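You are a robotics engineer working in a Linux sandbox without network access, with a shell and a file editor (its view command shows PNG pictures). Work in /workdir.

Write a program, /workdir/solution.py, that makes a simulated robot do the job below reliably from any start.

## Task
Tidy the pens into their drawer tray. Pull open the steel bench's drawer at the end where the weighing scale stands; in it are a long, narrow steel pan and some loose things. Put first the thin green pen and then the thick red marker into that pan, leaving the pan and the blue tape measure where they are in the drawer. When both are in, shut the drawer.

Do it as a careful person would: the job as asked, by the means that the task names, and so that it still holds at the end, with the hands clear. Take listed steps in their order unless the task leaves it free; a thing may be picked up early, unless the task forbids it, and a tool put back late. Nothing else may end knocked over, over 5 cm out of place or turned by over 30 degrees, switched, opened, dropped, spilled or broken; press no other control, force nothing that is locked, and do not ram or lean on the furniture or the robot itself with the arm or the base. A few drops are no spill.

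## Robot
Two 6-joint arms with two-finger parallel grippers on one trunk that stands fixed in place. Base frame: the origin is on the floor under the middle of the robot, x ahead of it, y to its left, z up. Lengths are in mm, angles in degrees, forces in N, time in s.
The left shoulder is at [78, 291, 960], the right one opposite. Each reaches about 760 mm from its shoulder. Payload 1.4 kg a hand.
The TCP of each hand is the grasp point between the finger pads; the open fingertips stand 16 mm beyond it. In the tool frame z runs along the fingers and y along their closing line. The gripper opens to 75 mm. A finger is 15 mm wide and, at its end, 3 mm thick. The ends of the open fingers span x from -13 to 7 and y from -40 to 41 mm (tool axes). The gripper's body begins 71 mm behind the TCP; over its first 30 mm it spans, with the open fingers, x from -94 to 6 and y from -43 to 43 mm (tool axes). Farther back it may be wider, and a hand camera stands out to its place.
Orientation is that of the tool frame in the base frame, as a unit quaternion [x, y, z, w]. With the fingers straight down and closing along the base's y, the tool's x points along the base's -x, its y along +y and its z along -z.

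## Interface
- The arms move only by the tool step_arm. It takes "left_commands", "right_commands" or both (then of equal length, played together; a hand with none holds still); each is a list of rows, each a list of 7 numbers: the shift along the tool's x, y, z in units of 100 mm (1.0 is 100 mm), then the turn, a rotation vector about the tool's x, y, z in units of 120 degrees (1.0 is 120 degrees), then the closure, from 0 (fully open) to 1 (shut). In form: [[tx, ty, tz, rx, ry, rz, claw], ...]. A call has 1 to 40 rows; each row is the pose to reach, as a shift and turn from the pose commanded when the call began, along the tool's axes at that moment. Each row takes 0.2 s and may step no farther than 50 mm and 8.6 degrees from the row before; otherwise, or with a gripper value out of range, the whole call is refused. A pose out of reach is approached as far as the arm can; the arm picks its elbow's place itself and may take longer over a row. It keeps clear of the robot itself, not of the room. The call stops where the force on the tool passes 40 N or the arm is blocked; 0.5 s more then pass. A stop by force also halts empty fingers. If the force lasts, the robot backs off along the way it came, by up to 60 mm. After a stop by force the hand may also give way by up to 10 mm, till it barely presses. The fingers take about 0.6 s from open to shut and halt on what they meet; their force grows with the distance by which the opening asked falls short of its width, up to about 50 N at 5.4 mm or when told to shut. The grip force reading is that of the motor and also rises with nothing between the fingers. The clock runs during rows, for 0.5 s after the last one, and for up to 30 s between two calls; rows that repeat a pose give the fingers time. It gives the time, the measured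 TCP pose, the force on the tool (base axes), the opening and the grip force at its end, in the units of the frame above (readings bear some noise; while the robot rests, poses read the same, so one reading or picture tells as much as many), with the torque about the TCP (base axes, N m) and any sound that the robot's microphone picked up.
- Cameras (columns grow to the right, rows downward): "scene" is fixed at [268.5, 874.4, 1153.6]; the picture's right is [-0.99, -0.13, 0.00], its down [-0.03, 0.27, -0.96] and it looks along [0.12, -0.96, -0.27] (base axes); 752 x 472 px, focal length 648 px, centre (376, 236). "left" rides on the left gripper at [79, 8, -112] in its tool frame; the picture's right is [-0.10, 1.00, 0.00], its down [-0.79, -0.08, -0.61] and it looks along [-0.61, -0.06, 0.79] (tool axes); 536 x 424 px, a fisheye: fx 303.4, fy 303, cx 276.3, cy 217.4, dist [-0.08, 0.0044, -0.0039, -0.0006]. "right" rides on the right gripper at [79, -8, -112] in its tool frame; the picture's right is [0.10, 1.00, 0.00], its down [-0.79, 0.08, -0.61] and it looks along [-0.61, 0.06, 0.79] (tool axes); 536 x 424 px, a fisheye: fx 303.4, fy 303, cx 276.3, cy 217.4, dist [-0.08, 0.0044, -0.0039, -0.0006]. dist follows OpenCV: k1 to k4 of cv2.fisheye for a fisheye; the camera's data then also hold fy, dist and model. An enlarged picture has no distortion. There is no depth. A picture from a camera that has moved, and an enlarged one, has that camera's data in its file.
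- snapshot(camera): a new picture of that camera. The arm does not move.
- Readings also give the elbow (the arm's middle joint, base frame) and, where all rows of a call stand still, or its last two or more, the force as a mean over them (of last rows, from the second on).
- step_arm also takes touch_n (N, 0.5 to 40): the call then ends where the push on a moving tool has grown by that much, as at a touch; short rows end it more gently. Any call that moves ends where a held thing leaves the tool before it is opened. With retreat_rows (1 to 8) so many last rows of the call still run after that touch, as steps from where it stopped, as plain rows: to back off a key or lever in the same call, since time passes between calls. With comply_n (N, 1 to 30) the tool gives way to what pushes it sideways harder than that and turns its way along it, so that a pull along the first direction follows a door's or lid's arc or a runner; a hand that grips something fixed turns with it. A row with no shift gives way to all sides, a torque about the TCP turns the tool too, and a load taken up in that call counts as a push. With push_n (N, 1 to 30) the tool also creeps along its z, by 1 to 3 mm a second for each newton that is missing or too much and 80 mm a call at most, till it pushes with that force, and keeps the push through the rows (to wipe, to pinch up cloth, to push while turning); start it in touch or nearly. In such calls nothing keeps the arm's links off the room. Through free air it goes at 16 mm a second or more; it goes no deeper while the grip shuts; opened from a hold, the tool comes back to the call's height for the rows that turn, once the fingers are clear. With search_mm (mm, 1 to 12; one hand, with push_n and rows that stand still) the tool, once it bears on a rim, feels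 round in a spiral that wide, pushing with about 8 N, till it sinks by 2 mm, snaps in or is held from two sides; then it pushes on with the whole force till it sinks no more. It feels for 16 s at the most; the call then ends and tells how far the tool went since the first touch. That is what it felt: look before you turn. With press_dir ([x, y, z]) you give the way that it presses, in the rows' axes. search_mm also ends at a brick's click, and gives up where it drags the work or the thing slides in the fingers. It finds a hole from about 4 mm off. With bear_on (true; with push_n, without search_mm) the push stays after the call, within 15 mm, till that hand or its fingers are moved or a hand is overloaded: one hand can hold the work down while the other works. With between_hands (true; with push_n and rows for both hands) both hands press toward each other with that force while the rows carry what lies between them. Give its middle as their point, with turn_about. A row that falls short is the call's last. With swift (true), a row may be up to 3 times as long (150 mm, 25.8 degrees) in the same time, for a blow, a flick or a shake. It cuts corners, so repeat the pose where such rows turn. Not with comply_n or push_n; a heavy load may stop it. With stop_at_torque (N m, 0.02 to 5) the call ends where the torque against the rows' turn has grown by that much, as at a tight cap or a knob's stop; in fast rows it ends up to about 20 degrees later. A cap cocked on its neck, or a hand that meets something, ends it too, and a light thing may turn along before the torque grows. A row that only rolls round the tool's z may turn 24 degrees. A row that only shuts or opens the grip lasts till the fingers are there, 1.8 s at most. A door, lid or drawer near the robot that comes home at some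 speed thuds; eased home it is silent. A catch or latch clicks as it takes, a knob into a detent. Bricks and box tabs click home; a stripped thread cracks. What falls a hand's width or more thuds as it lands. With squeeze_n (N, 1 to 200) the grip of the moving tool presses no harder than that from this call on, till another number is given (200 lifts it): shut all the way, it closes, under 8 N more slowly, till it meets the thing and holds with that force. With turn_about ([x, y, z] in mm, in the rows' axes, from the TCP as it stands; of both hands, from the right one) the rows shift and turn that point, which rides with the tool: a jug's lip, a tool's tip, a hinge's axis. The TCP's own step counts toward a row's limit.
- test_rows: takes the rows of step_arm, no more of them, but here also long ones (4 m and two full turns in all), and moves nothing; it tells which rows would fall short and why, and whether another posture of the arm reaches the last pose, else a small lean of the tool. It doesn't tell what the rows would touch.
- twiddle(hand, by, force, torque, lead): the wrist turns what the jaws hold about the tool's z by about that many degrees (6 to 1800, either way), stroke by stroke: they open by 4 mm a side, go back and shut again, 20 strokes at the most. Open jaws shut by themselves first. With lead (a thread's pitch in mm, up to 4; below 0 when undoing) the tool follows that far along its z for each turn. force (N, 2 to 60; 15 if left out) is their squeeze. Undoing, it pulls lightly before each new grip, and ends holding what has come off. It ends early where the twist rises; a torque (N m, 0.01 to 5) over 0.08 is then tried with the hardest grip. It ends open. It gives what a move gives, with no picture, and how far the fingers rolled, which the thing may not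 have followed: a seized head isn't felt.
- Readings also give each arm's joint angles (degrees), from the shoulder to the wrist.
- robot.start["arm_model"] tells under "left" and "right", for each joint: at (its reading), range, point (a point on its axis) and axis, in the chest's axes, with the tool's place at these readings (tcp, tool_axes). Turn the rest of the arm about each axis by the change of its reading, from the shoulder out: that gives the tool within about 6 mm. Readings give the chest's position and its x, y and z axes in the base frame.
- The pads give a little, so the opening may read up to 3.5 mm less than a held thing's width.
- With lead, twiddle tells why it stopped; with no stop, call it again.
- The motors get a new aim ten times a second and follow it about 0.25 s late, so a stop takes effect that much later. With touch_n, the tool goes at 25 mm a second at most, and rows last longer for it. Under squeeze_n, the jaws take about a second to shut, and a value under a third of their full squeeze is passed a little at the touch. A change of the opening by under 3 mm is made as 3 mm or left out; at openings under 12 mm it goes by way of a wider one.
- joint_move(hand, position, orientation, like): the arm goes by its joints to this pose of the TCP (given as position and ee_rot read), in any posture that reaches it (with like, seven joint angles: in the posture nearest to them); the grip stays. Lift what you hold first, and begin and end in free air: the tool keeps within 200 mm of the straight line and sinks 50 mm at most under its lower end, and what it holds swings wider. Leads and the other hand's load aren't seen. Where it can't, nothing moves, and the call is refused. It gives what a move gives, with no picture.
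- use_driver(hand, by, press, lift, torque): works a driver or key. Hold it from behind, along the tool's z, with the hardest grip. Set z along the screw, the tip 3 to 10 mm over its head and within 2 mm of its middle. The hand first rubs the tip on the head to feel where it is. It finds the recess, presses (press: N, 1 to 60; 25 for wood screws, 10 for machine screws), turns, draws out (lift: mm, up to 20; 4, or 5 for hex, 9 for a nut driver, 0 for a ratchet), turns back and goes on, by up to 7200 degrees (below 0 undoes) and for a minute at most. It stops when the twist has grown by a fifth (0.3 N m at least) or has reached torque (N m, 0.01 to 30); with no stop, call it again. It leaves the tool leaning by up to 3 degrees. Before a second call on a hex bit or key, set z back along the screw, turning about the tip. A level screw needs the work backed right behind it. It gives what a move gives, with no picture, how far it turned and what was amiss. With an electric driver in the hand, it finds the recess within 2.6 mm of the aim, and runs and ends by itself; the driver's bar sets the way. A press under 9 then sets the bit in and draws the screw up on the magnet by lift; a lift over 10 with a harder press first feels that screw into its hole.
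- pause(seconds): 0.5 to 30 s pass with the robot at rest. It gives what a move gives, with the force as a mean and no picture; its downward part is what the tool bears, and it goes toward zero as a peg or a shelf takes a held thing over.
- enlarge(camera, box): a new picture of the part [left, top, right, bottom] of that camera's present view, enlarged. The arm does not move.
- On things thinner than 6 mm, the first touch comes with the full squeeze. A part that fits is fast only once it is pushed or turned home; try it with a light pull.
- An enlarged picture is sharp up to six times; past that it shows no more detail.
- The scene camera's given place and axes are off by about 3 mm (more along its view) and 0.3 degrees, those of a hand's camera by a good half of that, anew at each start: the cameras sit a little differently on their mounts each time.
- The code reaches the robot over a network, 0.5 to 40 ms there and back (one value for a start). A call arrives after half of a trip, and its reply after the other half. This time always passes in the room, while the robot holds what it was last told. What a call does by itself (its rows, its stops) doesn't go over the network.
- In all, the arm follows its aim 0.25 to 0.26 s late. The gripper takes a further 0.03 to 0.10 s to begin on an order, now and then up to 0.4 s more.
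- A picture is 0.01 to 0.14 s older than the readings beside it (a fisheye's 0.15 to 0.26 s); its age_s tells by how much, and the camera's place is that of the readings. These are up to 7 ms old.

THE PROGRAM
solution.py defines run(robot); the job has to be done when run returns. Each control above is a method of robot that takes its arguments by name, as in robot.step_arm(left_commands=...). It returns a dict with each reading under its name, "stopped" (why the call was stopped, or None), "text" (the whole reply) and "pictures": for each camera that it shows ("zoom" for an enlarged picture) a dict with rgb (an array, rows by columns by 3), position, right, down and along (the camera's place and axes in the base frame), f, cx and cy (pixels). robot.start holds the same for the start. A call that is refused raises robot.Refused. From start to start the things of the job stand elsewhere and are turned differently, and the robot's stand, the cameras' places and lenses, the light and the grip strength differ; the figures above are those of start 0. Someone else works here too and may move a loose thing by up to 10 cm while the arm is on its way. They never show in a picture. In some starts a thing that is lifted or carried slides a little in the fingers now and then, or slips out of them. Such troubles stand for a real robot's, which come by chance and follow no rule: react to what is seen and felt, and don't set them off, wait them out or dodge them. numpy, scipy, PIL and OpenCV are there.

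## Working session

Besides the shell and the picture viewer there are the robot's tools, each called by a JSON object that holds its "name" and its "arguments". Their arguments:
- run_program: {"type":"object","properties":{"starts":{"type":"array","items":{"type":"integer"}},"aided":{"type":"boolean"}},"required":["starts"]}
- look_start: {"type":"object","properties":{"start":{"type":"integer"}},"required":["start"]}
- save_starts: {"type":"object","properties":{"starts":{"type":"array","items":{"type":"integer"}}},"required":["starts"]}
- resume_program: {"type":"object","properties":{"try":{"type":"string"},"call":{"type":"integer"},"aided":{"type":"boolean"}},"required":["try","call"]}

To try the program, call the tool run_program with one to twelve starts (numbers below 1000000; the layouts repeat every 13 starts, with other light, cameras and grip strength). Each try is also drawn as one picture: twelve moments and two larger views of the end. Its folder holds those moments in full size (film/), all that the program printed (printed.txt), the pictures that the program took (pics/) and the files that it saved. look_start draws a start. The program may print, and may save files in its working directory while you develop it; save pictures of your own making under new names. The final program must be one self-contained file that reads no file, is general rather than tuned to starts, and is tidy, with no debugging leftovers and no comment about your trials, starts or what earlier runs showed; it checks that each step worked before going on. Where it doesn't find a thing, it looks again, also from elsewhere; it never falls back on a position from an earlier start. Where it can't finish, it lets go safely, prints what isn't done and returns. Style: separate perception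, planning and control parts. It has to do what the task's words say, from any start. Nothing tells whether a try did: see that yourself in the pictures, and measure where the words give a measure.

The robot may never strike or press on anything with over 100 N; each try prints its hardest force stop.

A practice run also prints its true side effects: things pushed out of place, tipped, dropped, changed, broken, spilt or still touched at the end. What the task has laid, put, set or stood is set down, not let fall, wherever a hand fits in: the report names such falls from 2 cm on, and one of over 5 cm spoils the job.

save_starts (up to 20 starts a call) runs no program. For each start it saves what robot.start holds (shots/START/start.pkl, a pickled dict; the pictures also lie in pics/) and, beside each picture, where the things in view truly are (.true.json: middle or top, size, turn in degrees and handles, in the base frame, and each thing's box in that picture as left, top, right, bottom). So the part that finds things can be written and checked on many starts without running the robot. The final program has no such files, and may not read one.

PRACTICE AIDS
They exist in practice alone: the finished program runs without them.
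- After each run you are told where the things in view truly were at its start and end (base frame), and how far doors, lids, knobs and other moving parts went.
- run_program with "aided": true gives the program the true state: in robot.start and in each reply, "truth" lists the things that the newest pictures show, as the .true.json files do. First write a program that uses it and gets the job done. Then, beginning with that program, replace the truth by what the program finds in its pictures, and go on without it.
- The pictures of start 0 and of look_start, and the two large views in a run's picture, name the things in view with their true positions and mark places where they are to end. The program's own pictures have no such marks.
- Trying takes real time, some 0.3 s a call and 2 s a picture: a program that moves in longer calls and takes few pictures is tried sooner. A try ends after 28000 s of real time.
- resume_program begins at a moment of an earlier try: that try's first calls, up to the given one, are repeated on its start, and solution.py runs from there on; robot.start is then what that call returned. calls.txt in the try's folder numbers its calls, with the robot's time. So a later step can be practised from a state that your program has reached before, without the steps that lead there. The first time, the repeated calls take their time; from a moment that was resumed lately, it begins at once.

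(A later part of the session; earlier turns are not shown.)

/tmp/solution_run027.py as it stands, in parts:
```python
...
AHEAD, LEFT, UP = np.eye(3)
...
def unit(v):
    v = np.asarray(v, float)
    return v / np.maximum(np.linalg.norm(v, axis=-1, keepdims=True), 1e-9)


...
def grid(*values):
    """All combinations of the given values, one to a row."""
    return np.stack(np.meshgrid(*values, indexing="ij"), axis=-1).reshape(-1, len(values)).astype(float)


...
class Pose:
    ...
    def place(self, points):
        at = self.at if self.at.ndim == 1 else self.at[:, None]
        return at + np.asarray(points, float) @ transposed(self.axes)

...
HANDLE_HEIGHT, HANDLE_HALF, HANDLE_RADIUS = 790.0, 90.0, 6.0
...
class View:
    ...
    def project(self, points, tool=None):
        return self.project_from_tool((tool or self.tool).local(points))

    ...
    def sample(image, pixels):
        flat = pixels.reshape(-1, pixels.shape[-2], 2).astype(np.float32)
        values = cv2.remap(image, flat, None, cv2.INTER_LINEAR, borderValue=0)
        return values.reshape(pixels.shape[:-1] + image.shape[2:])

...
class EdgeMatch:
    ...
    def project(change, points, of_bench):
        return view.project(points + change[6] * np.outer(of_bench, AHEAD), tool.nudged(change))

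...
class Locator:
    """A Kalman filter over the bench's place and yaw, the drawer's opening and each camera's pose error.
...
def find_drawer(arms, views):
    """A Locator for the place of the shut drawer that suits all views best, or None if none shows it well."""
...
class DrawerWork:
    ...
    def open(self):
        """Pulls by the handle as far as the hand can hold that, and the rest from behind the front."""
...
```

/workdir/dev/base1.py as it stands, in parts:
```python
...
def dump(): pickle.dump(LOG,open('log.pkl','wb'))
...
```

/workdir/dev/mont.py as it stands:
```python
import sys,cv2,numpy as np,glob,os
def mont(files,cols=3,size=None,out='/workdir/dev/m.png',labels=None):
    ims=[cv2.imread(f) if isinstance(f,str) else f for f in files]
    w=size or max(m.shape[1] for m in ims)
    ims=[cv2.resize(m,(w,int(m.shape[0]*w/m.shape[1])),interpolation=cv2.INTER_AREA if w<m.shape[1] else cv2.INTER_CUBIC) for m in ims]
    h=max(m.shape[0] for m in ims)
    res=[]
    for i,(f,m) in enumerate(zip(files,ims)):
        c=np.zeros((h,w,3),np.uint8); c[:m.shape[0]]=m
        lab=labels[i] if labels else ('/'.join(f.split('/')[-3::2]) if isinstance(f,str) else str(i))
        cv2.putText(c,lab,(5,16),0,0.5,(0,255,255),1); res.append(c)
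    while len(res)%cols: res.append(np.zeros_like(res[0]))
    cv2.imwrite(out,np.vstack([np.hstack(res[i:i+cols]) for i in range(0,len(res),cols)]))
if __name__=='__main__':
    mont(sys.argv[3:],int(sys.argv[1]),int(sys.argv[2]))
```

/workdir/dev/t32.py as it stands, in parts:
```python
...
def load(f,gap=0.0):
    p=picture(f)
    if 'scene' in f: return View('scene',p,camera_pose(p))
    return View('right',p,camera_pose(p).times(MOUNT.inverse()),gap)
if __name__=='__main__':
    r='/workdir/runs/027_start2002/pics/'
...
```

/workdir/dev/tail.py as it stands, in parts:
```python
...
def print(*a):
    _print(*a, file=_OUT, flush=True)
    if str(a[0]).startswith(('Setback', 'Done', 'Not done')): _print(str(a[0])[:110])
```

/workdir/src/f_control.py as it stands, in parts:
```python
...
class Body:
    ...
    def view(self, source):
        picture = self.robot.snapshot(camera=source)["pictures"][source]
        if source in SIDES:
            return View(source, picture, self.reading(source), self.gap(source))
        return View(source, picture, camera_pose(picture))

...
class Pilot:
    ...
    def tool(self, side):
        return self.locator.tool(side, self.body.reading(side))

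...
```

```bash
cd /workdir && cat src/c_view.py && sed -n 1,90p src/d_filter.py
```

```text
# ======================================================================================
# Perception: pictures, and where the hand truly is
# ======================================================================================

def camera_pose(picture):
    axes = np.column_stack([picture["right"], picture["down"], picture["along"]])
    return Pose(np.array(picture["position"], float), Rot.from_matrix(axes).as_matrix())


class View:
    """A camera's picture. `reading` is the read pose of the hand that carries it (or of the fixed camera).

    Once the view is located, `tool` is that pose as it truly is in the drawer's frame, and `opening`
    tells how far the drawer was out.
    """

    def __init__(self, source, picture, reading, gap=None):
        self.source, self.reading = source, reading
        self.tool, self.opening = None, 0.0
        self.lens = {"fy": picture["f"], "dist": None, **picture}
        self.rgb = np.asarray(picture["rgb"])
        self.mount = reading.inverse().times(camera_pose(picture))
        self.tone = cv2.GaussianBlur(60 * np.log(self.rgb.astype(np.float32) + 25), (0, 0), 0.7)
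        self.free = self._free_pixels(gap)

    @property
    def eye(self):
        return self.tool.place(self.mount.at)

    def _distort(self, angle):
        if self.lens["dist"] is None:
            return np.tan(angle)
        return angle * np.polyval([*self.lens["dist"][::-1], 1], angle * angle)

    def project_from_tool(self, points):
        x, y, z = np.moveaxis(self.mount.local(points), -1, 0)
        radius = np.hypot(x, y) + 1e-9
        scale = self._distort(np.minimum(np.arctan2(radius, z), 1.4)) / radius
        return np.stack([self.lens["cx"] + self.lens["f"] * scale * x,
                         self.lens["cy"] + self.lens["fy"] * scale * y], axis=-1)

    def project(self, points, tool=None):
        return self.project_from_tool((tool or self.tool).local(points))

    def rays_in_tool(self, pixels):
        x = (pixels[..., 0] - self.lens["cx"]) / self.lens["f"]
        y = (pixels[..., 1] - self.lens["cy"]) / self.lens["fy"]
        radius = np.hypot(x, y) + 1e-9
        angles = np.linspace(0, 1.4, 300)
        angle = np.interp(radius, self._distort(angles), angles)
        sine = np.sin(angle) / radius
        return np.stack([x * sine, y * sine, np.cos(angle)], axis=-1) @ self.mount.axes.T

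    def on_level(self, pixels, height):
        """Where the pixels' rays meet a level plane."""
        rays = self.rays_in_tool(pixels) @ self.tool.axes.T
        return self.eye + rays * ((height - self.eye[2]) / np.minimum(rays[..., 2], -1e-3))[..., None]

    def _free_pixels(self, gap):
        """Pixels inside the lens circle that the hand itself does not cover."""
        free = np.full(self.rgb.shape[:2], gap is None, np.uint8)
        if gap is not None:
            cv2.circle(free, (round(self.lens["cx"]), round(self.lens["cy"])), round(0.93 * self.lens["f"]), 1, -1)
            body = grid([6, -40], np.linspace(-43, 43, 5), [-63, -110])
            for part in (finger_points(gap, 1), finger_points(gap, -1), body):
                outline = cv2.convexHull(np.round(self.project_from_tool(part)).astype(np.int32))
                cv2.fillConvexPoly(free, outline, 0)
        return cv2.erode(free, np.ones((7, 7), np.uint8), borderValue=0).astype(np.float32)

    @staticmethod
    def sample(image, pixels):
        flat = pixels.reshape(-1, pixels.shape[-2], 2).astype(np.float32)
        values = cv2.remap(image, flat, None, cv2.INTER_LINEAR, borderValue=0)
        return values.reshape(pixels.shape[:-1] + image.shape[2:])

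    def profiles(self, middles, spans, reach):
        """The picture across each short piece of line, at seven places along it, and where it is seen."""
        along = np.linspace(-0.5, 0.5, 7)[None, :, None, None] * spans[:, None, None]
        across = np.arange(-reach, reach + 1)[None, None, :, None] * normals_of(spans)[:, None, None]
        pixels = middles[:, None, None] + along + across
        seen = ndimage.minimum_filter1d(self.sample(self.free, pixels).min(axis=1), 3, axis=1) > 0.99
        return self.sample(self.tone, pixels), seen


def normals_of(spans):
    return unit(spans) @ [[0, 1], [-1, 0]]


def peaks_of(response, faint):
    """Local maxima of a response along its last axis, as evidence from 0 to 1."""
    response = np.maximum(response, 0)
    peaks = np.maximum(response - 0.7 * ndimage.uniform_filter1d(response, 7), 0)
    evidence = peaks ** 2 / (peaks ** 2 + faint ** 2) * (0.6 + 0.4 * peaks / (peaks + 6 * faint))
    return evidence * (response >= ndimage.maximum_filter1d(response, 3))


def step_evidence(tones, rising):
    """`rising` is 1 or -1 for each piece where it is known which side is the brighter, else 0."""
    slopes = ndimage.gaussian_filter1d(tones, 0.8, axis=2, order=1)
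    mean = slopes.mean(axis=1)
    sharp = np.linalg.norm(mean, axis=-1) - 0.35 * np.linalg.norm(slopes.std(axis=1), axis=-1)
    return peaks_of(sharp, 0.25) * np.where(mean.sum(axis=-1) * rising[:, None] < 0, 0.3, 1.0)


def ridge_evidence(tones):
    bends = -ndimage.gaussian_filter1d(tones.mean(axis=(1, 3)), 1.0, axis=1, order=2)
    light = tones.mean(axis=(1, 3))
    crest = light - np.maximum(np.roll(light, 3, axis=1), np.roll(light, -3, axis=1))
    return peaks_of(bends, 0.15) * (0.55 + 0.45 * ramp(crest, -1, 2))


def rod_evidence(tones, radii):
    """A shiny rod shows as a band full of streaks between two calm ones."""
    slopes = np.abs(ndimage.gaussian_filter1d(tones.mean(axis=3), 0.8, axis=2, order=1)).mean(axis=1)
    busy = ramp(ndimage.maximum_filter1d(slopes, 3), 0.4, 1.6)
    evidence = np.zeros_like(busy)
    for index, radius in enumerate(radii):
        calm = max(radius * 0.6, 3)
        offsets = np.abs(np.arange(-round(radius + calm + 1), round(radius + calm + 1) + 1))
        inside, outside = offsets <= radius, offsets > radius + 1
        evidence[index] = ndimage.correlate1d(busy[index], inside / inside.sum() - outside / outside.sum())
    return ramp(evidence, 0.1, 0.8)


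def hidden(eye, points, boxes):
    """Which points lie behind one of the boxes as seen from the eye."""
    rays = points - eye
    rays = np.where(np.abs(rays) < 1e-6, 1e-6, rays)
    last = 1 - 4 / np.linalg.norm(rays, axis=-1)
    behind = np.zeros(last.shape, bool)
    for low, high in boxes:
        first, second = (low - eye) / rays, (high - eye) / rays
        enter, leave = np.minimum(first, second).max(axis=-1), np.maximum(first, second).min(axis=-1)
        behind |= np.maximum(enter, 0) < np.minimum(leave, last)
    return behind


def hidden_by_pan(eye, points, pan):
    if pan is None:
        return np.zeros(points.shape[:-1], bool)
    eye, points = pan.local(eye), pan.local(points)
    below = points[..., 2] < PAN_RIM - 1
    at_rim = points + (eye - points) * ((PAN_RIM - points[..., 2]) / (eye[2] - points[..., 2] + 1e-6))[..., None]
    inside = outline_distance(points, PAN_MOUTH, PAN_CORNER) < 0
    body = np.array([[[*-np.array(PAN_BOTTOM), FLOOR], [*PAN_BOTTOM, PAN_RIM]]])
    return below & np.where(inside, outline_distance(at_rim, PAN_MOUTH, PAN_CORNER) > 0,
                            (outline_distance(at_rim, PAN_OUTSIDE, PAN_CORNER) < 3) | hidden(eye, points, body))


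def hidden_by_pens(eye, points, pens):
    """Which points lie behind a pen, or so close beside it that its edge could be taken for theirs."""
    behind = np.zeros(len(points), bool)
    for kind, pen in pens.items():
        share = np.clip((pen.at[2] - points[:, 2]) / (eye[2] - points[:, 2] + 1e-6), 0, 1)
        behind |= pen_distance(kind, pen, points + share[:, None] * (eye - points)) < kind.radius + 4
    return behind


def soften(evidence, seen, width):
    """Widens each edge to a hump, scored against what a chance match would give."""
    humps = np.zeros_like(evidence)
    for shift in range(-int(2.5 * width), int(2.5 * width) + 1):
        rolled = ndimage.shift(evidence, (0, shift), order=0)
        humps = np.maximum(humps, rolled * np.exp(-0.5 * (shift / width) ** 2))
    chance = ((humps * seen).sum(axis=1) + 3) / (seen.sum(axis=1) + 15)
    return np.where(seen, humps - chance[:, None], 0.0)


class EdgeMatch:
    """Short pieces of a model's lines, scored as a linear function of the model's `size` parameters.

    `project(change, points, of_bench)` gives the pixels of the model's points after a change of these.
    """

    MARGIN = 16

    def __init__(self, view, eye, lines, ends, owners, project, size, reach):
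        self.owners, self.reach = owners, reach
        looks, bright, of_bench = (np.array([getattr(line, name) for line in lines])[owners]
                                   for name in ("look", "bright", "of_bench"))
        middles, none = ends.mean(axis=1), np.zeros(size)
        origins = project(none, middles, of_bench)
        spans = project(none, ends[:, 1], of_bench) - project(none, ends[:, 0], of_bench)

        def sideways(change, shift=0.0):
            return np.sum((project(change, middles + shift, of_bench) - origins) * normals_of(spans), axis=1)

        self.slopes = np.column_stack([sideways(step) * 10 for step in np.eye(size) / 10])
        self.rods = looks == "rod"
        aside = HANDLE_RADIUS * unit(np.cross(ends[:, 1] - ends[:, 0], middles - eye))
        self.radii = np.abs(sideways(none, aside)) * self.rods
        tones, seen = view.profiles(origins, spans, reach + self.MARGIN)
        evidence = step_evidence(tones, np.sign(sideways(none, bright / 2)))
        ridges = looks == "ridge"
        evidence[ridges] = np.maximum(ridge_evidence(tones[ridges]), 0.5 * evidence[ridges])
        evidence[self.rods] = rod_evidence(tones[self.rods], self.radii[self.rods])
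        self.evidence, self.seen = (table[:, self.MARGIN:-self.MARGIN] for table in (evidence * seen, seen))
        self.weights = np.minimum(np.linalg.norm(spans, axis=1) / 16, 1.0) * np.where(self.rods, 2.5, 1.0)
        self.tables = {}

    def _lookup(self, table, changes):
        offsets = np.clip(changes @ self.slopes.T + self.reach, 0, 2 * self.reach - 1e-3)
        low = offsets.astype(int)
        rows = np.arange(len(table))
        return table[rows, low] + (table[rows, low + 1] - table[rows, low]) * (offsets - low)

    def scores(self, changes, width):
        if width not in self.tables:
            self.tables[width] = soften(self.evidence, self.seen, width)
        return self._lookup(self.tables[width], changes) @ self.weights

    def hits(self, change):
        """How well each piece lies on an edge, from 0 to 1, and whether it is in the picture."""
        near = ndimage.maximum_filter1d(self.evidence, 3, axis=1)
        return self._lookup(near, change[None])[0], self._lookup(self.seen.astype(float), change[None])[0] > 0.5

    def share(self, change, chosen=True):
        """The share of the chosen pieces in the picture that lie on an edge."""
        hits, seen = self.hits(change)
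        weights = self.weights * seen * chosen
        return weights @ hits / max(weights.sum(), 4.0)

    def information(self, change):
        """What the pieces that lie on an edge tell about the parameters; those of a line err together."""
        weights = self.weights * self.hits(change)[0] / (1 + self.radii ** 2 / 4)
        per_line = np.bincount(self.owners, weights)[self.owners]
        return (self.slopes.T * weights / (1 + per_line)) @ self.slopes


def climb(score, starts, spreads, rng, samples=60, rounds=3):
    """Improves every start by random search; `spreads` pairs step sizes with edge widths."""
    best = starts
    for steps, width in spreads:
        for _ in range(rounds):
            trials = best[:, None] + rng.normal(size=(len(best), samples, len(steps))) @ steps.T
            trials[:, 0] = best
            values = score(trials.reshape(-1, best.shape[1]), width).reshape(len(best), samples)
            elite = np.take_along_axis(trials, np.argsort(-values, axis=1)[:, :samples // 10, None], axis=1)
            best = elite.mean(axis=1)
    return best, score(best, spreads[-1][1])


def pieces(lines, eye, angle=0.06):
    """Cuts lines into pieces that look about equally long; also gives each piece's line."""
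    ends, owners = [], []
    for index, line in enumerate(lines):
        start, end = np.array([line.start, line.end], float)
        fine = np.linspace(start, end, 60)
        arc = np.r_[0, np.cumsum(np.linalg.norm(np.diff(unit(fine - eye), axis=0), axis=1))]
        if arc[-1] > 0.015:
            cuts = np.interp(np.linspace(0, arc[-1], int(arc[-1] / angle) + 2), arc, np.linspace(0, 1, 60))
            points = start + np.outer(cuts, end - start)
            ends += list(zip(points, points[1:]))
            owners += [index] * (len(points) - 1)
    return np.array(ends), np.array(owners)


def furniture_match(view, tool, opening, reach, contents):
    """The edges of the furniture and a known pan; parameters are the hand's shift, its turn and the opening."""
    eye = tool.place(view.mount.at)
    lines = furniture_lines(opening, eye)
    if contents.pan is not None:
        lines += [line.placed(contents.pan) for line in pan_lines()]
    ends, owners = pieces(lines, eye)
    middles = ends.mean(axis=1)
    keep = ~(hidden(eye, middles, solid_boxes(opening)) | hidden_by_pan(eye, middles, contents.pan)
             | hidden_by_pens(eye, middles, contents.pens))
    half = np.array(view.free.shape[::-1]) / 2
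    keep &= np.all(np.abs(view.project(middles, tool) - half) < half + 50, axis=1)

    def project(change, points, of_bench):
        return view.project(points + change[6] * np.outer(of_bench, AHEAD), tool.nudged(change))

    return EdgeMatch(view, eye, lines, ends[keep], owners[keep], project, 7, reach)


@dataclass
class Registration:
    tool: Pose
    opening: float
    information: np.ndarray
    score: float
    share: float
    handle_share: float


def register(view, tool, opening, covariance, contents, samples=12000, finalists=5):
    """Finds the hand's true pose and the drawer's opening, near the given ones, from the furniture's edges."""
    rng = np.random.default_rng(0)
    precision = np.linalg.inv(covariance)

    def searcher(change, reach):
        match = furniture_match(view, tool.nudged(change), opening + change[6], reach, contents)
        stiffness = match.slopes.T @ match.slopes / len(match.slopes)

        def score(steps, width):
            total = steps + change
            return match.scores(steps, width) - 8 * np.log1p(np.sum(total @ precision * total, axis=1) / 16)

        def spread(pixels):
            return np.linalg.cholesky(np.linalg.inv(4 * precision + 7 * stiffness / pixels ** 2))

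        return match, score, spread

    _, score, spread = searcher(np.zeros(7), 70)
    starts = 1.2 * rng.normal(size=(samples, 7)) @ np.linalg.cholesky(covariance).T
    starts = starts[np.argsort(-score(starts, 4.0))[:samples // 120]]
    starts, values = climb(score, starts, [(spread(6), 4.0), (spread(4), 2.5), (spread(2), 1.5)], rng)
    results = []
    for change in distinct(starts, values, spread(4), finalists):
        for widths in ((2.5, 1.5), (1.5, 1.0)):
            match, score, spread = searcher(change, 20)
            steps, values = climb(score, np.zeros((4, 7)), [(spread(1.2 * w), w) for w in widths], rng, 100, 4)
            step = steps[np.argmax(values)]
            change = np.r_[tool.change_to(tool.nudged(change).nudged(step)), change[6] + step[6]]
        results.append(Registration(tool.nudged(change), opening + change[6], match.information(step),
                                    values.max(), match.share(step), match.share(step, match.rods)))
    return max(results, key=lambda result: result.score)


def distinct(candidates, values, scale, count):
    """The best candidates that differ from each other by more than the given scale."""
    chosen = []
    whitened = candidates @ np.linalg.inv(scale).T
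    for index in np.argsort(-values):
        if len(chosen) < count and all(np.linalg.norm(whitened[index] - whitened[i]) > 2.5 for i in chosen):
            chosen.append(index)
    return candidates[chosen]


class Locator:
    """A Kalman filter over the bench's place and yaw, the drawer's opening and each camera's pose error.

    A hand's error has a lasting part (a shift, and offsets of the three wrist joints) and a passing
    one (a shift and a turn) that changes as the hand moves. The fixed camera has only the latter.
    """

    LASTING = np.array([6.5, 6.5, 6.5, 2.6, 1.6, 2.1])
    PASSING = np.array([2.6, 2.6, 2.6, 0.6, 0.6, 0.7])
    SURPRISE = np.array([6.0, 6.0, 6.0, 2.5, 2.5, 2.5])
    FIXED_CAMERA = np.array([3.5, 4.5, 3.5, 0.35, 0.35, 0.35])
    FIRST = {"left": 4, "right": 16, "scene": 28}

    def __init__(self, arms, handle):
        hand = np.r_[self.LASTING, self.PASSING]
        self.covariance = np.diag(np.r_[15, 20, 0.5, 0.5, hand, hand, np.zeros(6), self.FIXED_CAMERA] ** 2)
        self.state = np.r_[handle, np.zeros(len(self.covariance) - 2)]
        self.arms, self.last_readings = arms, {}

    @property
    def opening(self):
        return self.state[3]

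    @property
    def handle(self):
        """The handle's x and y in the base frame."""
        return self._drawer(self.state).at[:2]

    @staticmethod
    def _drawer(state):
        x, y, yaw, opening = state[:4]
        return level_pose(x, y, 0, yaw).shifted(-opening * heading(yaw))

    def _error(self, source, poses, state):
        shift, offsets, passing = np.split(state[self.FIRST[source]:][:12], [3, 6])
        by_wrist = self.arms[source].change_by_wrist(poses, offsets) if source in SIDES else 0.0
        return np.r_[shift, 0, 0, 0] + by_wrist + passing

    def tool(self, source, reading, change=0.0):
        """The hand's true pose in the drawer's frame when it reads so."""
        state = self.state + change
        return self._drawer(state).inverse().times(reading.nudged(self._error(source, reading, state)))

    def reading(self, source, tool):
        """What the hand reads when it is truly at this pose in the drawer's frame."""
        pose = self._drawer(self.state).times(tool)
        return pose.nudged(-self._error(source, pose, self.state))

    def drawer_moved(self, outwards, doubt):
        self.state[3] += outwards
        self.covariance[3, 3] += doubt ** 2

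    def drawer_is_at(self, opening):
        self.covariance[3], self.covariance[:, 3] = 0.0, 0.0
        self.drawer_moved(opening - self.opening, 0.5)

    def _passing(self, source):
        return slice(self.FIRST[source] + 6, self.FIRST[source] + 12)

    def _allow_for_motion(self, view):
        change = self.last_readings.get(view.source, view.reading).change_to(view.reading)
        self.last_readings[view.source] = view.reading
        keep = np.exp(-np.linalg.norm(change[:3]) / 200 - np.linalg.norm(change[3:]) / 50)
        part = self._passing(view.source)
        self.state[part] *= keep
        self.covariance[part] *= keep
        self.covariance[:, part] *= keep
        self.covariance[part, part] += (1 - keep ** 2) * np.diag(self.PASSING ** 2)
        self.drawer_moved(0.0, 0.5 * (self.opening > 20))

    def _jacobian(self, view):
        tool = self.tool(view.source, view.reading)
        return np.column_stack([np.r_[tool.change_to(self.tool(view.source, view.reading, step)), step[3]] * 100
                                for step in np.eye(len(self.state)) / 100])

    def match(self, view, contents):
        """Fits the furniture to the view, as far from the present estimate as its doubt allows."""
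        self._allow_for_motion(view)
        jacobian = self._jacobian(view)
        return register(view, self.tool(view.source, view.reading), self.opening,
                        jacobian @ self.covariance @ jacobian.T, contents)

    def learn(self, view, found):
        jacobian = self._jacobian(view)
        before = jacobian @ self.covariance @ jacobian.T
        after = np.linalg.inv(np.linalg.inv(before) + found.information)
        gain = self.covariance @ jacobian.T @ np.linalg.inv(before)
        self.state += gain @ np.r_[self.tool(view.source, view.reading).change_to(found.tool),
                                   found.opening - self.opening]
        self.covariance -= gain @ (before - after) @ gain.T
```

```bash
cd /workdir && cat src/g_job.py
```

```text
# ======================================================================================
# The job
# ======================================================================================

class DrawerWork:
    """Finds the drawer, pulls it out and pushes it shut, all with the right hand."""

    SIDE = "right"
    NEAREST_HANDLE = 345.0      # the hand cannot hold the handle nearer to the trunk
    LEAST_OPENING = 280.0       # will do if the drawer comes no further
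    HANDLE_GAP = 44.0
    CLEARANCE, NEAR_END = 20.0, 13.0

    def __init__(self, pilot):
        self.pilot, self.body = pilot, pilot.body

    def open(self):
        """Pulls by the handle as far as the hand can hold that, and the rest from behind the front."""
        if self.pilot.locator.opening < 20:
            self._find()
        if self._way_by_handle() > 70:
            try:
                self._take_handle()
                self._pull(self._way_by_handle())
            finally:
                self._leave_handle()
        if self._way_by_handle() > 70:
            raise Setback("the drawer does not come out")
        locator, before = self.pilot.locator, self.pilot.locator.opening
        if self._slide(DRAW_OUT) and locator.opening > TRAVEL - self.NEAR_END:
            locator.drawer_is_at(TRAVEL)
        elif not self.LEAST_OPENING < locator.opening < before + 10:
            raise Setback("the drawer is not as far out as it goes")

    def shut(self):
        self.pilot.make_way_for(self.SIDE)
        if not self._slide(PUSH_HOME) or self.pilot.locator.opening > self.NEAR_END:
            raise Setback("the drawer is not home")

    def _find(self):
        self.pilot.make_way_for(self.SIDE)
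        self.body.set_gap(self.SIDE, 0.0)
        views = [self.body.view("scene")]
        for reading in front_viewpoints():
            self.pilot.travel_in_base(self.SIDE, reading)
            views.insert(0, self.body.view(self.SIDE))
            locator = find_drawer(self.pilot.arms, views)
            if locator:
                self.pilot.locator = locator
                return
        raise Setback("the drawer is not to be seen")

    def _way_by_handle(self):
        return self.pilot.locator.handle[0] - self.NEAREST_HANDLE

    def _take_handle(self):
        self.body.set_gap(self.SIDE, self.HANDLE_GAP)
        self.pilot.travel(self.SIDE, handle_pose(110))
        self.pilot.look(self.SIDE)
        self.pilot.go(self.SIDE, handle_pose(50))
        if self.pilot.look(self.SIDE)[1].handle_share < 0.35:
            raise Setback("the handle is not where it seemed to be")
        self.pilot.go(self.SIDE, handle_pose(), 10)
        self.pilot.look(self.SIDE)
        self.pilot.go(self.SIDE, handle_pose(), 10)
        self.body.set_gap(self.SIDE, 0.0, squeeze_n=200)
        if not HANDLE_RADIUS < self.body.gap(self.SIDE) < 3 * HANDLE_RADIUS:
            raise Setback("the fingers missed the handle")

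    def _pull(self, distance):
        """Pulls, takes the strain off the soft arm, lets go and looks how far the drawer came."""
        start, doubt = self.pilot.tool(self.SIDE), 25.0
        try:
            came = -self.pilot.shift(self.SIDE, -distance * AHEAD, 10)[0]
            self.pilot.shift(self.SIDE, np.clip(distance - came, 0, 40) * AHEAD, 8)
            doubt = 3.0 if self.body.gap(self.SIDE) > HANDLE_RADIUS else doubt
        finally:
            self.pilot.locator.drawer_moved(start.at[0] - self.pilot.tool(self.SIDE).at[0], doubt)
        self.body.set_gap(self.SIDE, self.HANDLE_GAP)
        self.pilot.look(self.SIDE)

    def _leave_handle(self):
        self.body.set_gap(self.SIDE, self.HANDLE_GAP)
        if is_near(self.pilot.tool(self.SIDE), handle_pose(), 40, 30):
            self.pilot.shift(self.SIDE, -25 * handle_pose().axes[:, 2], 15)
            self.pilot.shift(self.SIDE, 90 * UP, 25)

    def _slide(self, stroke):
        """Sets the fingers on the front, makes the stroke and looks; tells whether the drawer met its stop."""
        ready = stroke.poses(-self.CLEARANCE, self.pilot.locator.handle[0])
        self.body.set_gap(self.SIDE, 0.0)
        self.pilot.travel(self.SIDE, ready.shifted(-70 * ready.axes[:, 2]))
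        self.pilot.look(self.SIDE)
        self.pilot.go(self.SIDE, ready, 15, within=4)
        try:
            return self._press_on(stroke)
        finally:
            self.pilot.shift(self.SIDE, -70 * self.pilot.tool(self.SIDE).axes[:, 2], 20)
            self.pilot.locator.drawer_moved(0.0, 5.0)
            self.pilot.look(self.SIDE)

    def _press_on(self, stroke):
        """The soft arm trails its aim, so the aim goes on by the way that is left, till the drawer stands."""
        locator, lead, way_left = self.pilot.locator, -self.CLEARANCE, TRAVEL

        def aim_at(goal, pace):
            self.pilot.follow(self.SIDE, stroke.poses(np.linspace(lead, goal, 25), locator.handle[0]), pace)

        try:
            for short, pace in [(20, 10), (5, 5)] + [(0, 3)] * 20:
                way_left = stroke.way * (locator.opening - stroke.end)
                goal = max(lead, 0) + max(way_left - max(short, stroke.gentle), stroke.step)
                try:
                    aim_at(goal, pace)
                finally:
                    went = max(stroke.lead(self.pilot.tool(self.SIDE)), 0)
                    locator.drawer_moved(-stroke.way * went, 0.02 * went)
                    lead = goal - went
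                stands = went < stroke.step / 2 and abs(self.body.force(self.SIDE)[0]) >= stroke.force
                if stands and way_left < self.NEAR_END:
                    return True
            return False
        except Stopped:
            return way_left < self.NEAR_END
        finally:
            aim_at(-self.CLEARANCE, 10)


class PenWork:
    """Finds what is in the open drawer and moves the pens into the pan."""

    SQUEEZE = 25.0
    PRESS = 4.0             # how far below the floor the soft arm is aimed
    PRELOAD = 5.0           # and how much further, so that tilted fingers stay on the floor as they shut
    GREATEST_LAG = 23.0     # how far friction may keep it above its aim

    def __init__(self, pilot):
        self.pilot, self.body, self.contents = pilot, pilot.body, pilot.contents
        self.side = "right"         # the hand that is at work
        self.grip = None            # its grip, from the way down to a pen till that lies in the pan
        self.unsure = set(PENS)     # the pens that have to be looked for
        self.located = set()        # the hands whose true pose a wide view has told

    def tidy(self, kinds):
        """Brings the first of these pens that is not in the pan there, till the pictures show all in it."""
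        self.let_go()
        for _ in range(len(kinds) + 2):
            self._survey()
            outside = [kind for kind in kinds if not self.contents.lies_in_pan(self.contents.pens[kind])]
            if not outside:
                return
            self._move_into_pan(outside[0])
        raise Setback("a pen does not stay in the pan")

    def let_go(self):
        """After a setback: lays a pen that is still held where it came from, and brings the hand up."""
        grip = self.grip
        if grip is None:
            return
        at_source = is_near(self.pilot.tool(grip.side), grip.tool(HOVER / 2), HOVER, 15)
        if self._holds(grip):
            if not at_source:
                self.pilot.travel(grip.side, grip.tool(HOVER), grip)
            self.pilot.go(grip.side, grip.tool(), 10)
            at_source = True
        self.body.set_gap(grip.side, grip.gap)
        if at_source:
            self.pilot.go(grip.side, grip.tool(HOVER), 12)
        self.unsure.add(grip.kind)
        self.grip = None

    def _use(self, side):
        self.pilot.make_way_for(side)
        self.side = side

    def _note(self, view, kinds):
        """Takes the poses of these pens from a view where it shows them well; gives the sightings."""
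        colours, sightings = Colours(view, self.contents.pan), {}
        tape = find_tape(colours)
        if tape is not None and (self.contents.tape is None or np.linalg.norm(tape - self.contents.tape) > 55):
            self.contents.tape = tape
        for kind in kinds:
            known = self.contents.pens.get(kind)
            sighting = sightings[kind] = find_pen(kind, colours, known)
            expected = known is not None and (
                is_near(sighting.pose, known, 15, 15)
                or (self.contents.lies_in_pan(known) and self.contents.lies_in_pan(sighting.pose)))
            if sighting.score > (PEN_LIKELY if expected else PEN_SURE):
                self.contents.pens[kind] = sighting.pose
                self.unsure.discard(kind)
        return sightings

    def _overview(self, side, index, grip=None):
        self.pilot.travel(side, self.pilot.planner.viewpoint(side, index), grip)
        view, fit = self.pilot.look(side)
        if fit.share > 0.6:
            self.located.add(side)
        return view

    def _survey(self, needed_hand=None):
        """Looks from one viewpoint after another, as long as the pan, a pen or that hand's pose is in doubt."""
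        sides = sorted(SIDES, key=lambda side: side != self.side)
        views, sightings = [], []
        for first, side, second in product((0, 2), sides, (0, 1)):
            known = self.contents.pan is not None
            if known and not self.unsure and (side != needed_hand or side in self.located):
                continue
            self._use(side)
            self.body.set_gap(side, 0.0 if second else FULL_GAP)
            views.append(self._overview(side, first + second))
            pan = find_pan(views, self.contents.pan)
            if fixes_pan(pan, PAN_LIKELY if known else PAN_SURE) and (known or len(views) > 1):
                self.contents.pan_is_at(pan.pose)
            if self.contents.pan is not None:
                sightings += [self._note(view, PENS) for view in views[len(sightings):]]
        if self.contents.pan is None:
            raise Setback("the pan is not to be seen")
        for kind in list(self.unsure):
            best = max((seen[kind] for seen in sightings), key=lambda sighting: sighting.score)
            if best.score < PEN_LIKELY:
                raise Setback(f"the {kind.name} is not to be seen")
            self.contents.pens[kind] = best.pose
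            self.unsure.discard(kind)

    def _move_into_pan(self, kind):
        grip = self.pilot.planner.grip(kind)
        if grip.side not in self.located:
            self._survey(grip.side)
            grip = self.pilot.planner.grip(kind)
        self._use(grip.side)
        self.body.set_gap(grip.side, grip.gap)
        self.pilot.travel(grip.side, grip.tool(HOVER))
        self._aim(grip)
        self.grip = grip
        self._pick_up(grip)
        self._lay_down(self._carry(grip))
        self.grip = None
        self.unsure.update(other for other in PENS if self.contents.lies_in_pan(self.contents.pens[other]))
        self._note(self.pilot.look(grip.side)[0], PENS)

    def _aim(self, grip):
        """Looks at the pen from above the grip, and moves the grip to where it is seen."""
        kind = grip.kind
        sighting = self._note(self.pilot.look(grip.side)[0], [kind])[kind]
        missing = sighting.score < PEN_LIKELY and sighting.share > 0.6
        if missing or not is_near(sighting.pose, self.contents.pens[kind], 15, 15):
            self.unsure.add(kind)
        if kind in self.unsure or not is_near(self.contents.pens[kind], grip.pen, 12, 8):
            raise Setback(f"the {kind.name} is not where it was")
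        grip.pen = self.contents.pens[kind]

    def _descend(self, visit, pace):
        """Goes down to just above the visit's pose. A hand that stays much higher has landed on something."""
        self.pilot.go(visit.side, visit.tool(LOW_HOVER), pace)
        if self.pilot.tool(visit.side).at[2] > visit.tool(LOW_HOVER).at[2] + self.GREATEST_LAG:
            raise Setback(f"something is in the way of the {visit.side} hand")

    def _touch_down(self, visit, press):
        """Lowers the hand till it is there or goes no further, and tells how far above its goal it stands."""
        self.pilot.go(visit.side, visit.tool().shifted(-press * UP), 7)
        miss = self.pilot.tool(visit.side).at - visit.tool().at
        for _ in range(3):
            if miss[2] < 0.5 and np.hypot(*miss[:2]) < 3:
                break
            came = self.pilot.shift(visit.side, -np.r_[miss[:2], np.clip(miss[2] + press / 2, 0, 7)], 4)
            miss += came
            if np.linalg.norm(came) < 1:
                break
        return miss[2]

    def _holds(self, grip):
        return self.body.closure[grip.side] == 1 and -4.5 < self.body.gap(grip.side) - 2 * grip.kind.radius < 4

    def _pick_up(self, grip):
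        side, name = grip.side, grip.kind.name
        self._descend(grip, 15)
        self._aim(grip)
        self.pilot.go(side, grip.tool(LOW_HOVER - 8), 8, within=1.5)
        if self._touch_down(grip, self.PRESS) > grip.kind.radius + 4:
            raise Setback(f"the fingers do not get down beside the {name}")
        self.pilot.shift(side, -self.PRELOAD * UP, 4)
        self.body.set_gap(side, 0.0, squeeze_n=self.SQUEEZE)
        if not self._holds(grip):
            raise Setback(f"the fingers missed the {name}")
        self.pilot.go(side, grip.tool(HOVER), 12)
        if not self._holds(grip):
            raise Setback(f"the {name} slipped out")

    def _carry(self, grip):
        """Brings the pen over the pan, looking whether that still is where it was; gives the place for it."""
        others, sought = [kind for kind in PENS if kind is not grip.kind], False
        for _ in range(4):
            lay, pan, pens = self.pilot.planner.lay(grip), self.contents.pan, dict(self.contents.pens)
            self.pilot.travel(grip.side, lay.tool(HOVER), grip)
            if not self._holds(grip):
                raise Setback(f"the {grip.kind.name} slipped out")
            view = self.pilot.look(grip.side)[0]
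            sighting = find_pan([view], pan)
            if fixes_pan(sighting):
                self.contents.pan_is_at(sighting.pose)
            elif not (sought or (sighting.score > PAN_LIKELY and is_near(sighting.pose, pan, 15, 4))):
                self._seek_pan(grip)
                sought = True
                continue
            self._note(view, others)
            if is_near(self.contents.pan, pan, 10, 5) and all(
                    is_near(self.contents.pens[kind], pens[kind], 10, 10) for kind in others):
                lay.pen = self.contents.pan.times(pan.inverse()).times(lay.pen)
                return lay
        raise Setback("the pan's place is not clear")

    def _seek_pan(self, grip):
        views = []
        for index in range(4):
            views.append(self._overview(grip.side, index, grip))
            sighting = find_pan(views)
            if fixes_pan(sighting, PAN_SURE):
                self.contents.pan_is_at(sighting.pose)
                return
        raise Setback("the pan is not to be seen")

    def _lay_down(self, lay):
        try:
            self._descend(lay, 12)
            self.pilot.correct(lay.side, lay.tool(LOW_HOVER), 12, within=2.5)
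            if self._touch_down(lay, self.PRESS / 2) > 14:
                raise Setback(f"the {lay.kind.name} does not get down into the pan")
            self.contents.pens[lay.kind] = lying_poses(lay.kind, place_of(lay.pen), self.contents.pan)
            self.body.set_gap(lay.side, lay.gap)
        finally:
            self.pilot.go(lay.side, lay.tool(HOVER), 12)


def succeeds(step, attempts):
    for _ in range(attempts):
        try:
            step()
            return True
        except Setback as setback:
            print(f"Setback: {setback}")
    return False


def run(robot):
    pilot = Pilot(robot)
    drawer, pens = DrawerWork(pilot), PenWork(pilot)
    steps = [("open the drawer", drawer.open, 4),
             ("put the green pen in the pan", partial(pens.tidy, [PEN]), 8),
             ("put the red marker in the pan", partial(pens.tidy, [PEN, MARKER]), 8),
             ("shut the drawer", drawer.shut, 3)]
    while steps and succeeds(*steps[0][1:]):
        steps.pop(0)
    succeeds(pens.let_go, 3)
    for side in SIDES:
        succeeds(partial(pilot.rest, side), 2)
    print("Not done: " + "; ".join(name for name, *_ in steps) if steps else "Done.")
```

```bash
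cd /workdir && cat dev/common.py && ls runs/027_start2002/pics | head -40 && python - <<'E'
import cv2,numpy as np
r='runs/027_start2002/pics/'
import glob
fs=sorted(glob.glob(r+'*_right.png'))[:12]
print(fs)
ims=[cv2.imread(f) for f in fs[:6]]
for im,f in zip(ims,fs): cv2.putText(im,f[-13:],(5,20),0,0.6,(0,255,255),1)
cv2.imwrite('dev/m2002.png',np.vstack([np.hstack(ims[:3]),np.hstack(ims[3:6])]))
E
```

```text
import sys,glob,pickle,time,os
os.environ['OMP_NUM_THREADS']='1'; os.environ['OPENBLAS_NUM_THREADS']='1'
sys.path.insert(0,'/workdir/dev')
from mont import mont
for f in sorted(glob.glob('/workdir/src/*.py')): exec(compile(open(f).read(),f,'exec'))
cv2.setNumThreads(1)
np.set_printoptions(precision=1, suppress=True, linewidth=220)
def shots(run,pat=''):
    L=pickle.load(open(f'/workdir/runs/{run}/log.pkl','rb')); last=None; T={}
    for n,o in L:
        for t in o.get('truth') or []:
            T[t['name']]=dict(t)
            if t['name']=='tool drawer': now=t['now']
        for t in o.get('truth') or []: T[t['name']]['at_now']=now
    d=T['tool drawer']; H=np.array([d['handles'][0][0]+d['now'],d['handles'][0][1],0])
    for n,o in L:
        if 'left_position' in o: last=o
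        if n.startswith('snapshot') and pat in n:
            h=list(o['pictures'])[0]
            if h=='scene': continue
            rp=Pose(np.array(last[h+'_position']),Rot.from_quat(last[h+'_ee_rot']).as_matrix())
            op=[t for t in o['truth'] if t['name']=='tool drawer'][0]['now']
            v=View(h,o['pictures'][h],rp,last[h+'_finger_gap']); v.tool=rp.shifted(-H+op*AHEAD); v.force=np.array(last[h+'_wrist_force'])
            v.name=run+':'+n[9:]; v.side=h; v.read=rp; v.H=H; v.q=np.array(last[h+'_joint angles'])[[0,1,3,4,5,6]]; v.start=L[0][1]
            v.opening=op
            v.truth={k:(np.array(t['centre'])-H+t['at_now']*AHEAD,t['yaw']) for k,t in T.items() if 'yaw' in t}
            yield v
def draw(im,v,P,col,scale,tool=None):
    uv=(v.project(P,tool)+.5)*scale-.5
    cv2.polylines(im,[(uv*16).astype(np.int32)],False,col,1,cv2.LINE_AA,4)
def overlay(v,tool,opening,scale=1,gamma=.7,pan=None,pens={}):
    im=cv2.resize((255*(v.rgb[:,:,::-1]/255.)**gamma).astype(np.uint8),None,fx=scale,fy=scale,interpolation=cv2.INTER_CUBIC)
    m=furniture_match(v,tool,opening,8,Contents(pan,None,pens)); hits,seen=m.hits(np.zeros(7))
    for e,h,s in zip(m.ends,hits,seen):
        if s: draw(im,v,np.linspace(e[0],e[1],5)[1:-1],(0,255,0) if h>.3 else (0,0,255),scale,tool)
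    for k,p in pens.items():
        L,r=k.half_length,k.radius+3
        draw(im,v,p.place([[-L,-r,0],[0,-r,0],[L,-r,0],[L+8,0,0],[L,r,0],[0,r,0],[-L,r,0],[-L,-r,0]]),(255,0,255),scale,tool)
    return im
def yaw_of(p): return np.degrees(np.arctan2(p.axes[1,0],p.axes[0,0]))
RUNS=[os.path.basename(r) for r in sorted(glob.glob('/workdir/runs/00[57]*')) if not r.endswith(('start6','start13'))]
000_left.json
000_left.png
000_right.json
000_right.png
000_scene.json
000_scene.png
003_scene.json
003_scene.png
005_right.json
005_right.png
009_right.json
009_right.png
012_right.json
012_right.png
014_right.json
014_right.png
023_scene.json
023_scene.png
025_right.json
025_right.png
029_right.json
029_right.png
032_right.json
032_right.png
034_right.json
034_right.png
043_scene.json
043_scene.png
045_right.json
045_right.png
049_right.json
049_right.png
052_right.json
052_right.png
054_right.json
054_right.png
063_scene.json
063_scene.png
065_right.json
065_right.png
['runs/027_start2002/pics/000_right.png', 'runs/027_start2002/pics/005_right.png', 'runs/027_start2002/pics/009_right.png', 'runs/027_start2002/pics/012_right.png', 'runs/027_start2002/pics/014_right.png', 'runs/027_start2002/pics/025_right.png', 'runs/027_start2002/pics/029_right.png', 'runs/027_start2002/pics/032_right.png', 'runs/027_start2002/pics/034_right.png', 'runs/027_start2002/pics/045_right.png', 'runs/027_start2002/pics/049_right.png', 'runs/027_start2002/pics/052_right.png']
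```

View /workdir/dev/m2002.png

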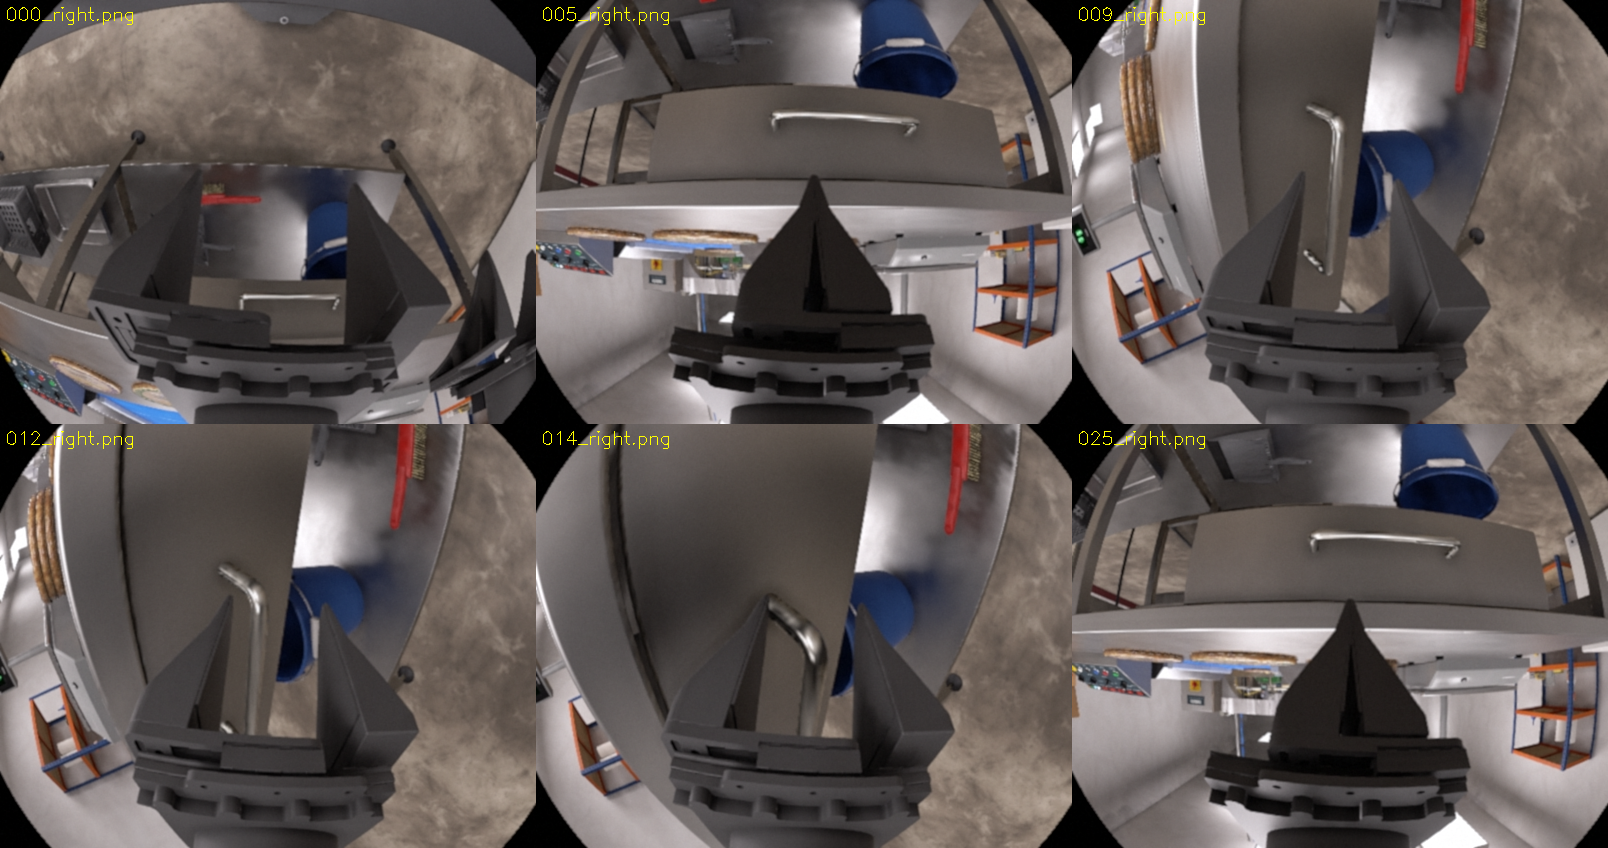

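```bash
cd /workdir && grep -n "def front_viewpoints" -A14 src/e_plan.py && cat > dev/t33.py <<'E'
# cache find_drawer results on all saved front views
exec(open('/workdir/dev/t32.py').read().split("if __name__")[0])
from multiprocessing import Pool
LAYH={0:(626,0),1:(626,-50),2:(676,-50),3:(626,-50),4:(676,-50),5:(626,-100),6:(626,-50),7:(676,-100),8:(626,-50),9:(626,-50),10:(676,-100),11:(676,-50),12:(626,-50)}
def cases():
    seen={}
    for d in sorted(glob.glob('/workdir/runs/*_start*')):
        s=int(d.split('start')[1].split('_')[0]) if d.split('start')[1].split('_')[0].isdigit() else None
        if s is None: continue
        for f in sorted(glob.glob(d+'/pics/*_scene.png'))[1:]:
            n=int(os.path.basename(f)[:3]); g=d+'/pics/%03d_right.png'%(n+2)
            if os.path.exists(g):
                j=json.load(open(g.replace('.png','.json')))
                if j['along'][0]>0.5: seen[(s,n)]=(s,g,f)
    return list(seen.values())
def job(c):
    s,g,f=c; views=[load(g),load(f)]
    loc=find_drawer(ARMS,views)
    return c,(None if loc is None else (loc.state,loc.covariance))
if __name__=='__main__':
    C=cases(); print(len(C))
    with Pool(2) as p: R=p.map(job,C)
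    pickle.dump(R,open('/workdir/dev/front.pkl','wb'))
    E=np.array([r[0][:2]-LAYH[c[0]%13] for c,r in R if r]); print(len(E),np.percentile(np.abs(E),[50,90,99,100],axis=0))
    for (c,r) in R:
        if r is None or abs(r[0][1]-LAYH[c[0]%13][1])>12: print(c[0],c[1][-40:],None if r is None else r[0][:2]-LAYH[c[0]%13])
E
time python dev/t33.py
```

```text
122:def front_viewpoints():
123-    """Poses of the right hand, in the base frame, whose camera faces the bench from well away."""
124-    for y, z, pitch in ((-70, 950, 40), (-200, 900, 50), (40, 920, 45)):
125-        axes = turn(LEFT, -pitch) @ FINGERS_DOWN
126-        yield Pose(np.array([320, y, z]) - axes @ CAMERA_IN_TOOL, axes)
127-
128-
129-@dataclass
130-class Visit:
131-    """The hand down at a pen: its pose relative to the pen, the fingers' gap and the way up per mm of rise."""
132-    side: str
133-    kind: Kind
134-    pen: Pose
135-    hand: Pose
136-    gap: np.ndarray
110
110 [[ 3.9  5.5]
 [10.2 15.5]
 [16.5 50.7]
 [18.4 52.6]]
8 rkdir/runs/010_start8/pics/005_right.png [ -2.2 -15.4]
36 kdir/runs/011_start36/pics/005_right.png [ -0.2 -15.3]
38 kdir/runs/011_start38/pics/005_right.png [ -2.6 -17.1]
103 dir/runs/012_start103/pics/005_right.png [ -1.2 -24.7]
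105 dir/runs/012_start105/pics/005_right.png [  3.1 -17.8]
117 dir/runs/013_start117/pics/005_right.png [  4.5 -52.6]
130 dir/runs/014_start130/pics/005_right.png [  8.8 -47.5]
140 dir/runs/015_start140/pics/005_right.png [ -1.3 -18.3]
142 dir/runs/015_start142/pics/005_right.png [ -0.2 -21.7]
144 dir/runs/015_start144/pics/005_right.png [  4.3 -14.2]
172 dir/runs/022_start172/pics/005_right.png [ -0.9 -19.9]
1004 ir/runs/023_start1004/pics/005_right.png [ -2.4 -12.3]
1011 ir/runs/023_start1011/pics/005_right.png [ -3.2 -16.3]
2002 ir/runs/028_start2002/pics/005_right.png [-0.6 42.2]
2002 ir/runs/027_start2002/pics/045_right.png [  1.8 -51. ]
2010 ir/runs/027_start2010/pics/005_right.png [ -4.3 -14.3]
real	9m32.888s
user	16m8.622s
sys	1m25.187s
```

```bash
cd /workdir && cat > dev/t34.py <<'E'
exec(open('/workdir/dev/t33.py').read().split("def cases")[0])
R=pickle.load(open('/workdir/dev/front.pkl','rb'))
def strip(view,tool):
    eye=tool.place(view.mount.at); middle=HANDLE_HEIGHT*UP
    ticks=np.arange(-400,401,2.0)
    aside=unit(np.cross(LEFT,middle-eye))
    pts=middle+grid(ticks,np.arange(-24,25,2.0)).reshape(len(ticks),-1,2)@np.array([LEFT,aside])
    px=view.project(pts,tool)
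    return view.sample(view.rgb,px).transpose(1,0,2)
rows=[]
for c,r in R:
    v=load(c[1]); loc=Locator(ARMS,[0,0]); loc.state=r[0]
    im=strip(v,loc.tool('right',v.reading))[:,:,::-1].copy()
    cv2.putText(im,'%d %.0f'%(c[0],r[0][1]-LAYH[c[0]%13][1]),(2,12),0,0.35,(0,255,255),1)
    for x in (200-45,200+45): im[:3,x]=(0,255,0); im[-3:,x]=(0,255,0)
    rows.append(np.vstack([im,np.zeros((2,401,3),np.uint8)]))
while len(rows)%4: rows.append(np.zeros_like(rows[0]))
n=len(rows)//4
cv2.imwrite('/workdir/dev/strips.png',np.hstack([np.vstack(rows[i*n:(i+1)*n]) for i in range(4)]))
E
python dev/t34.py
```

```text
(no output)
```

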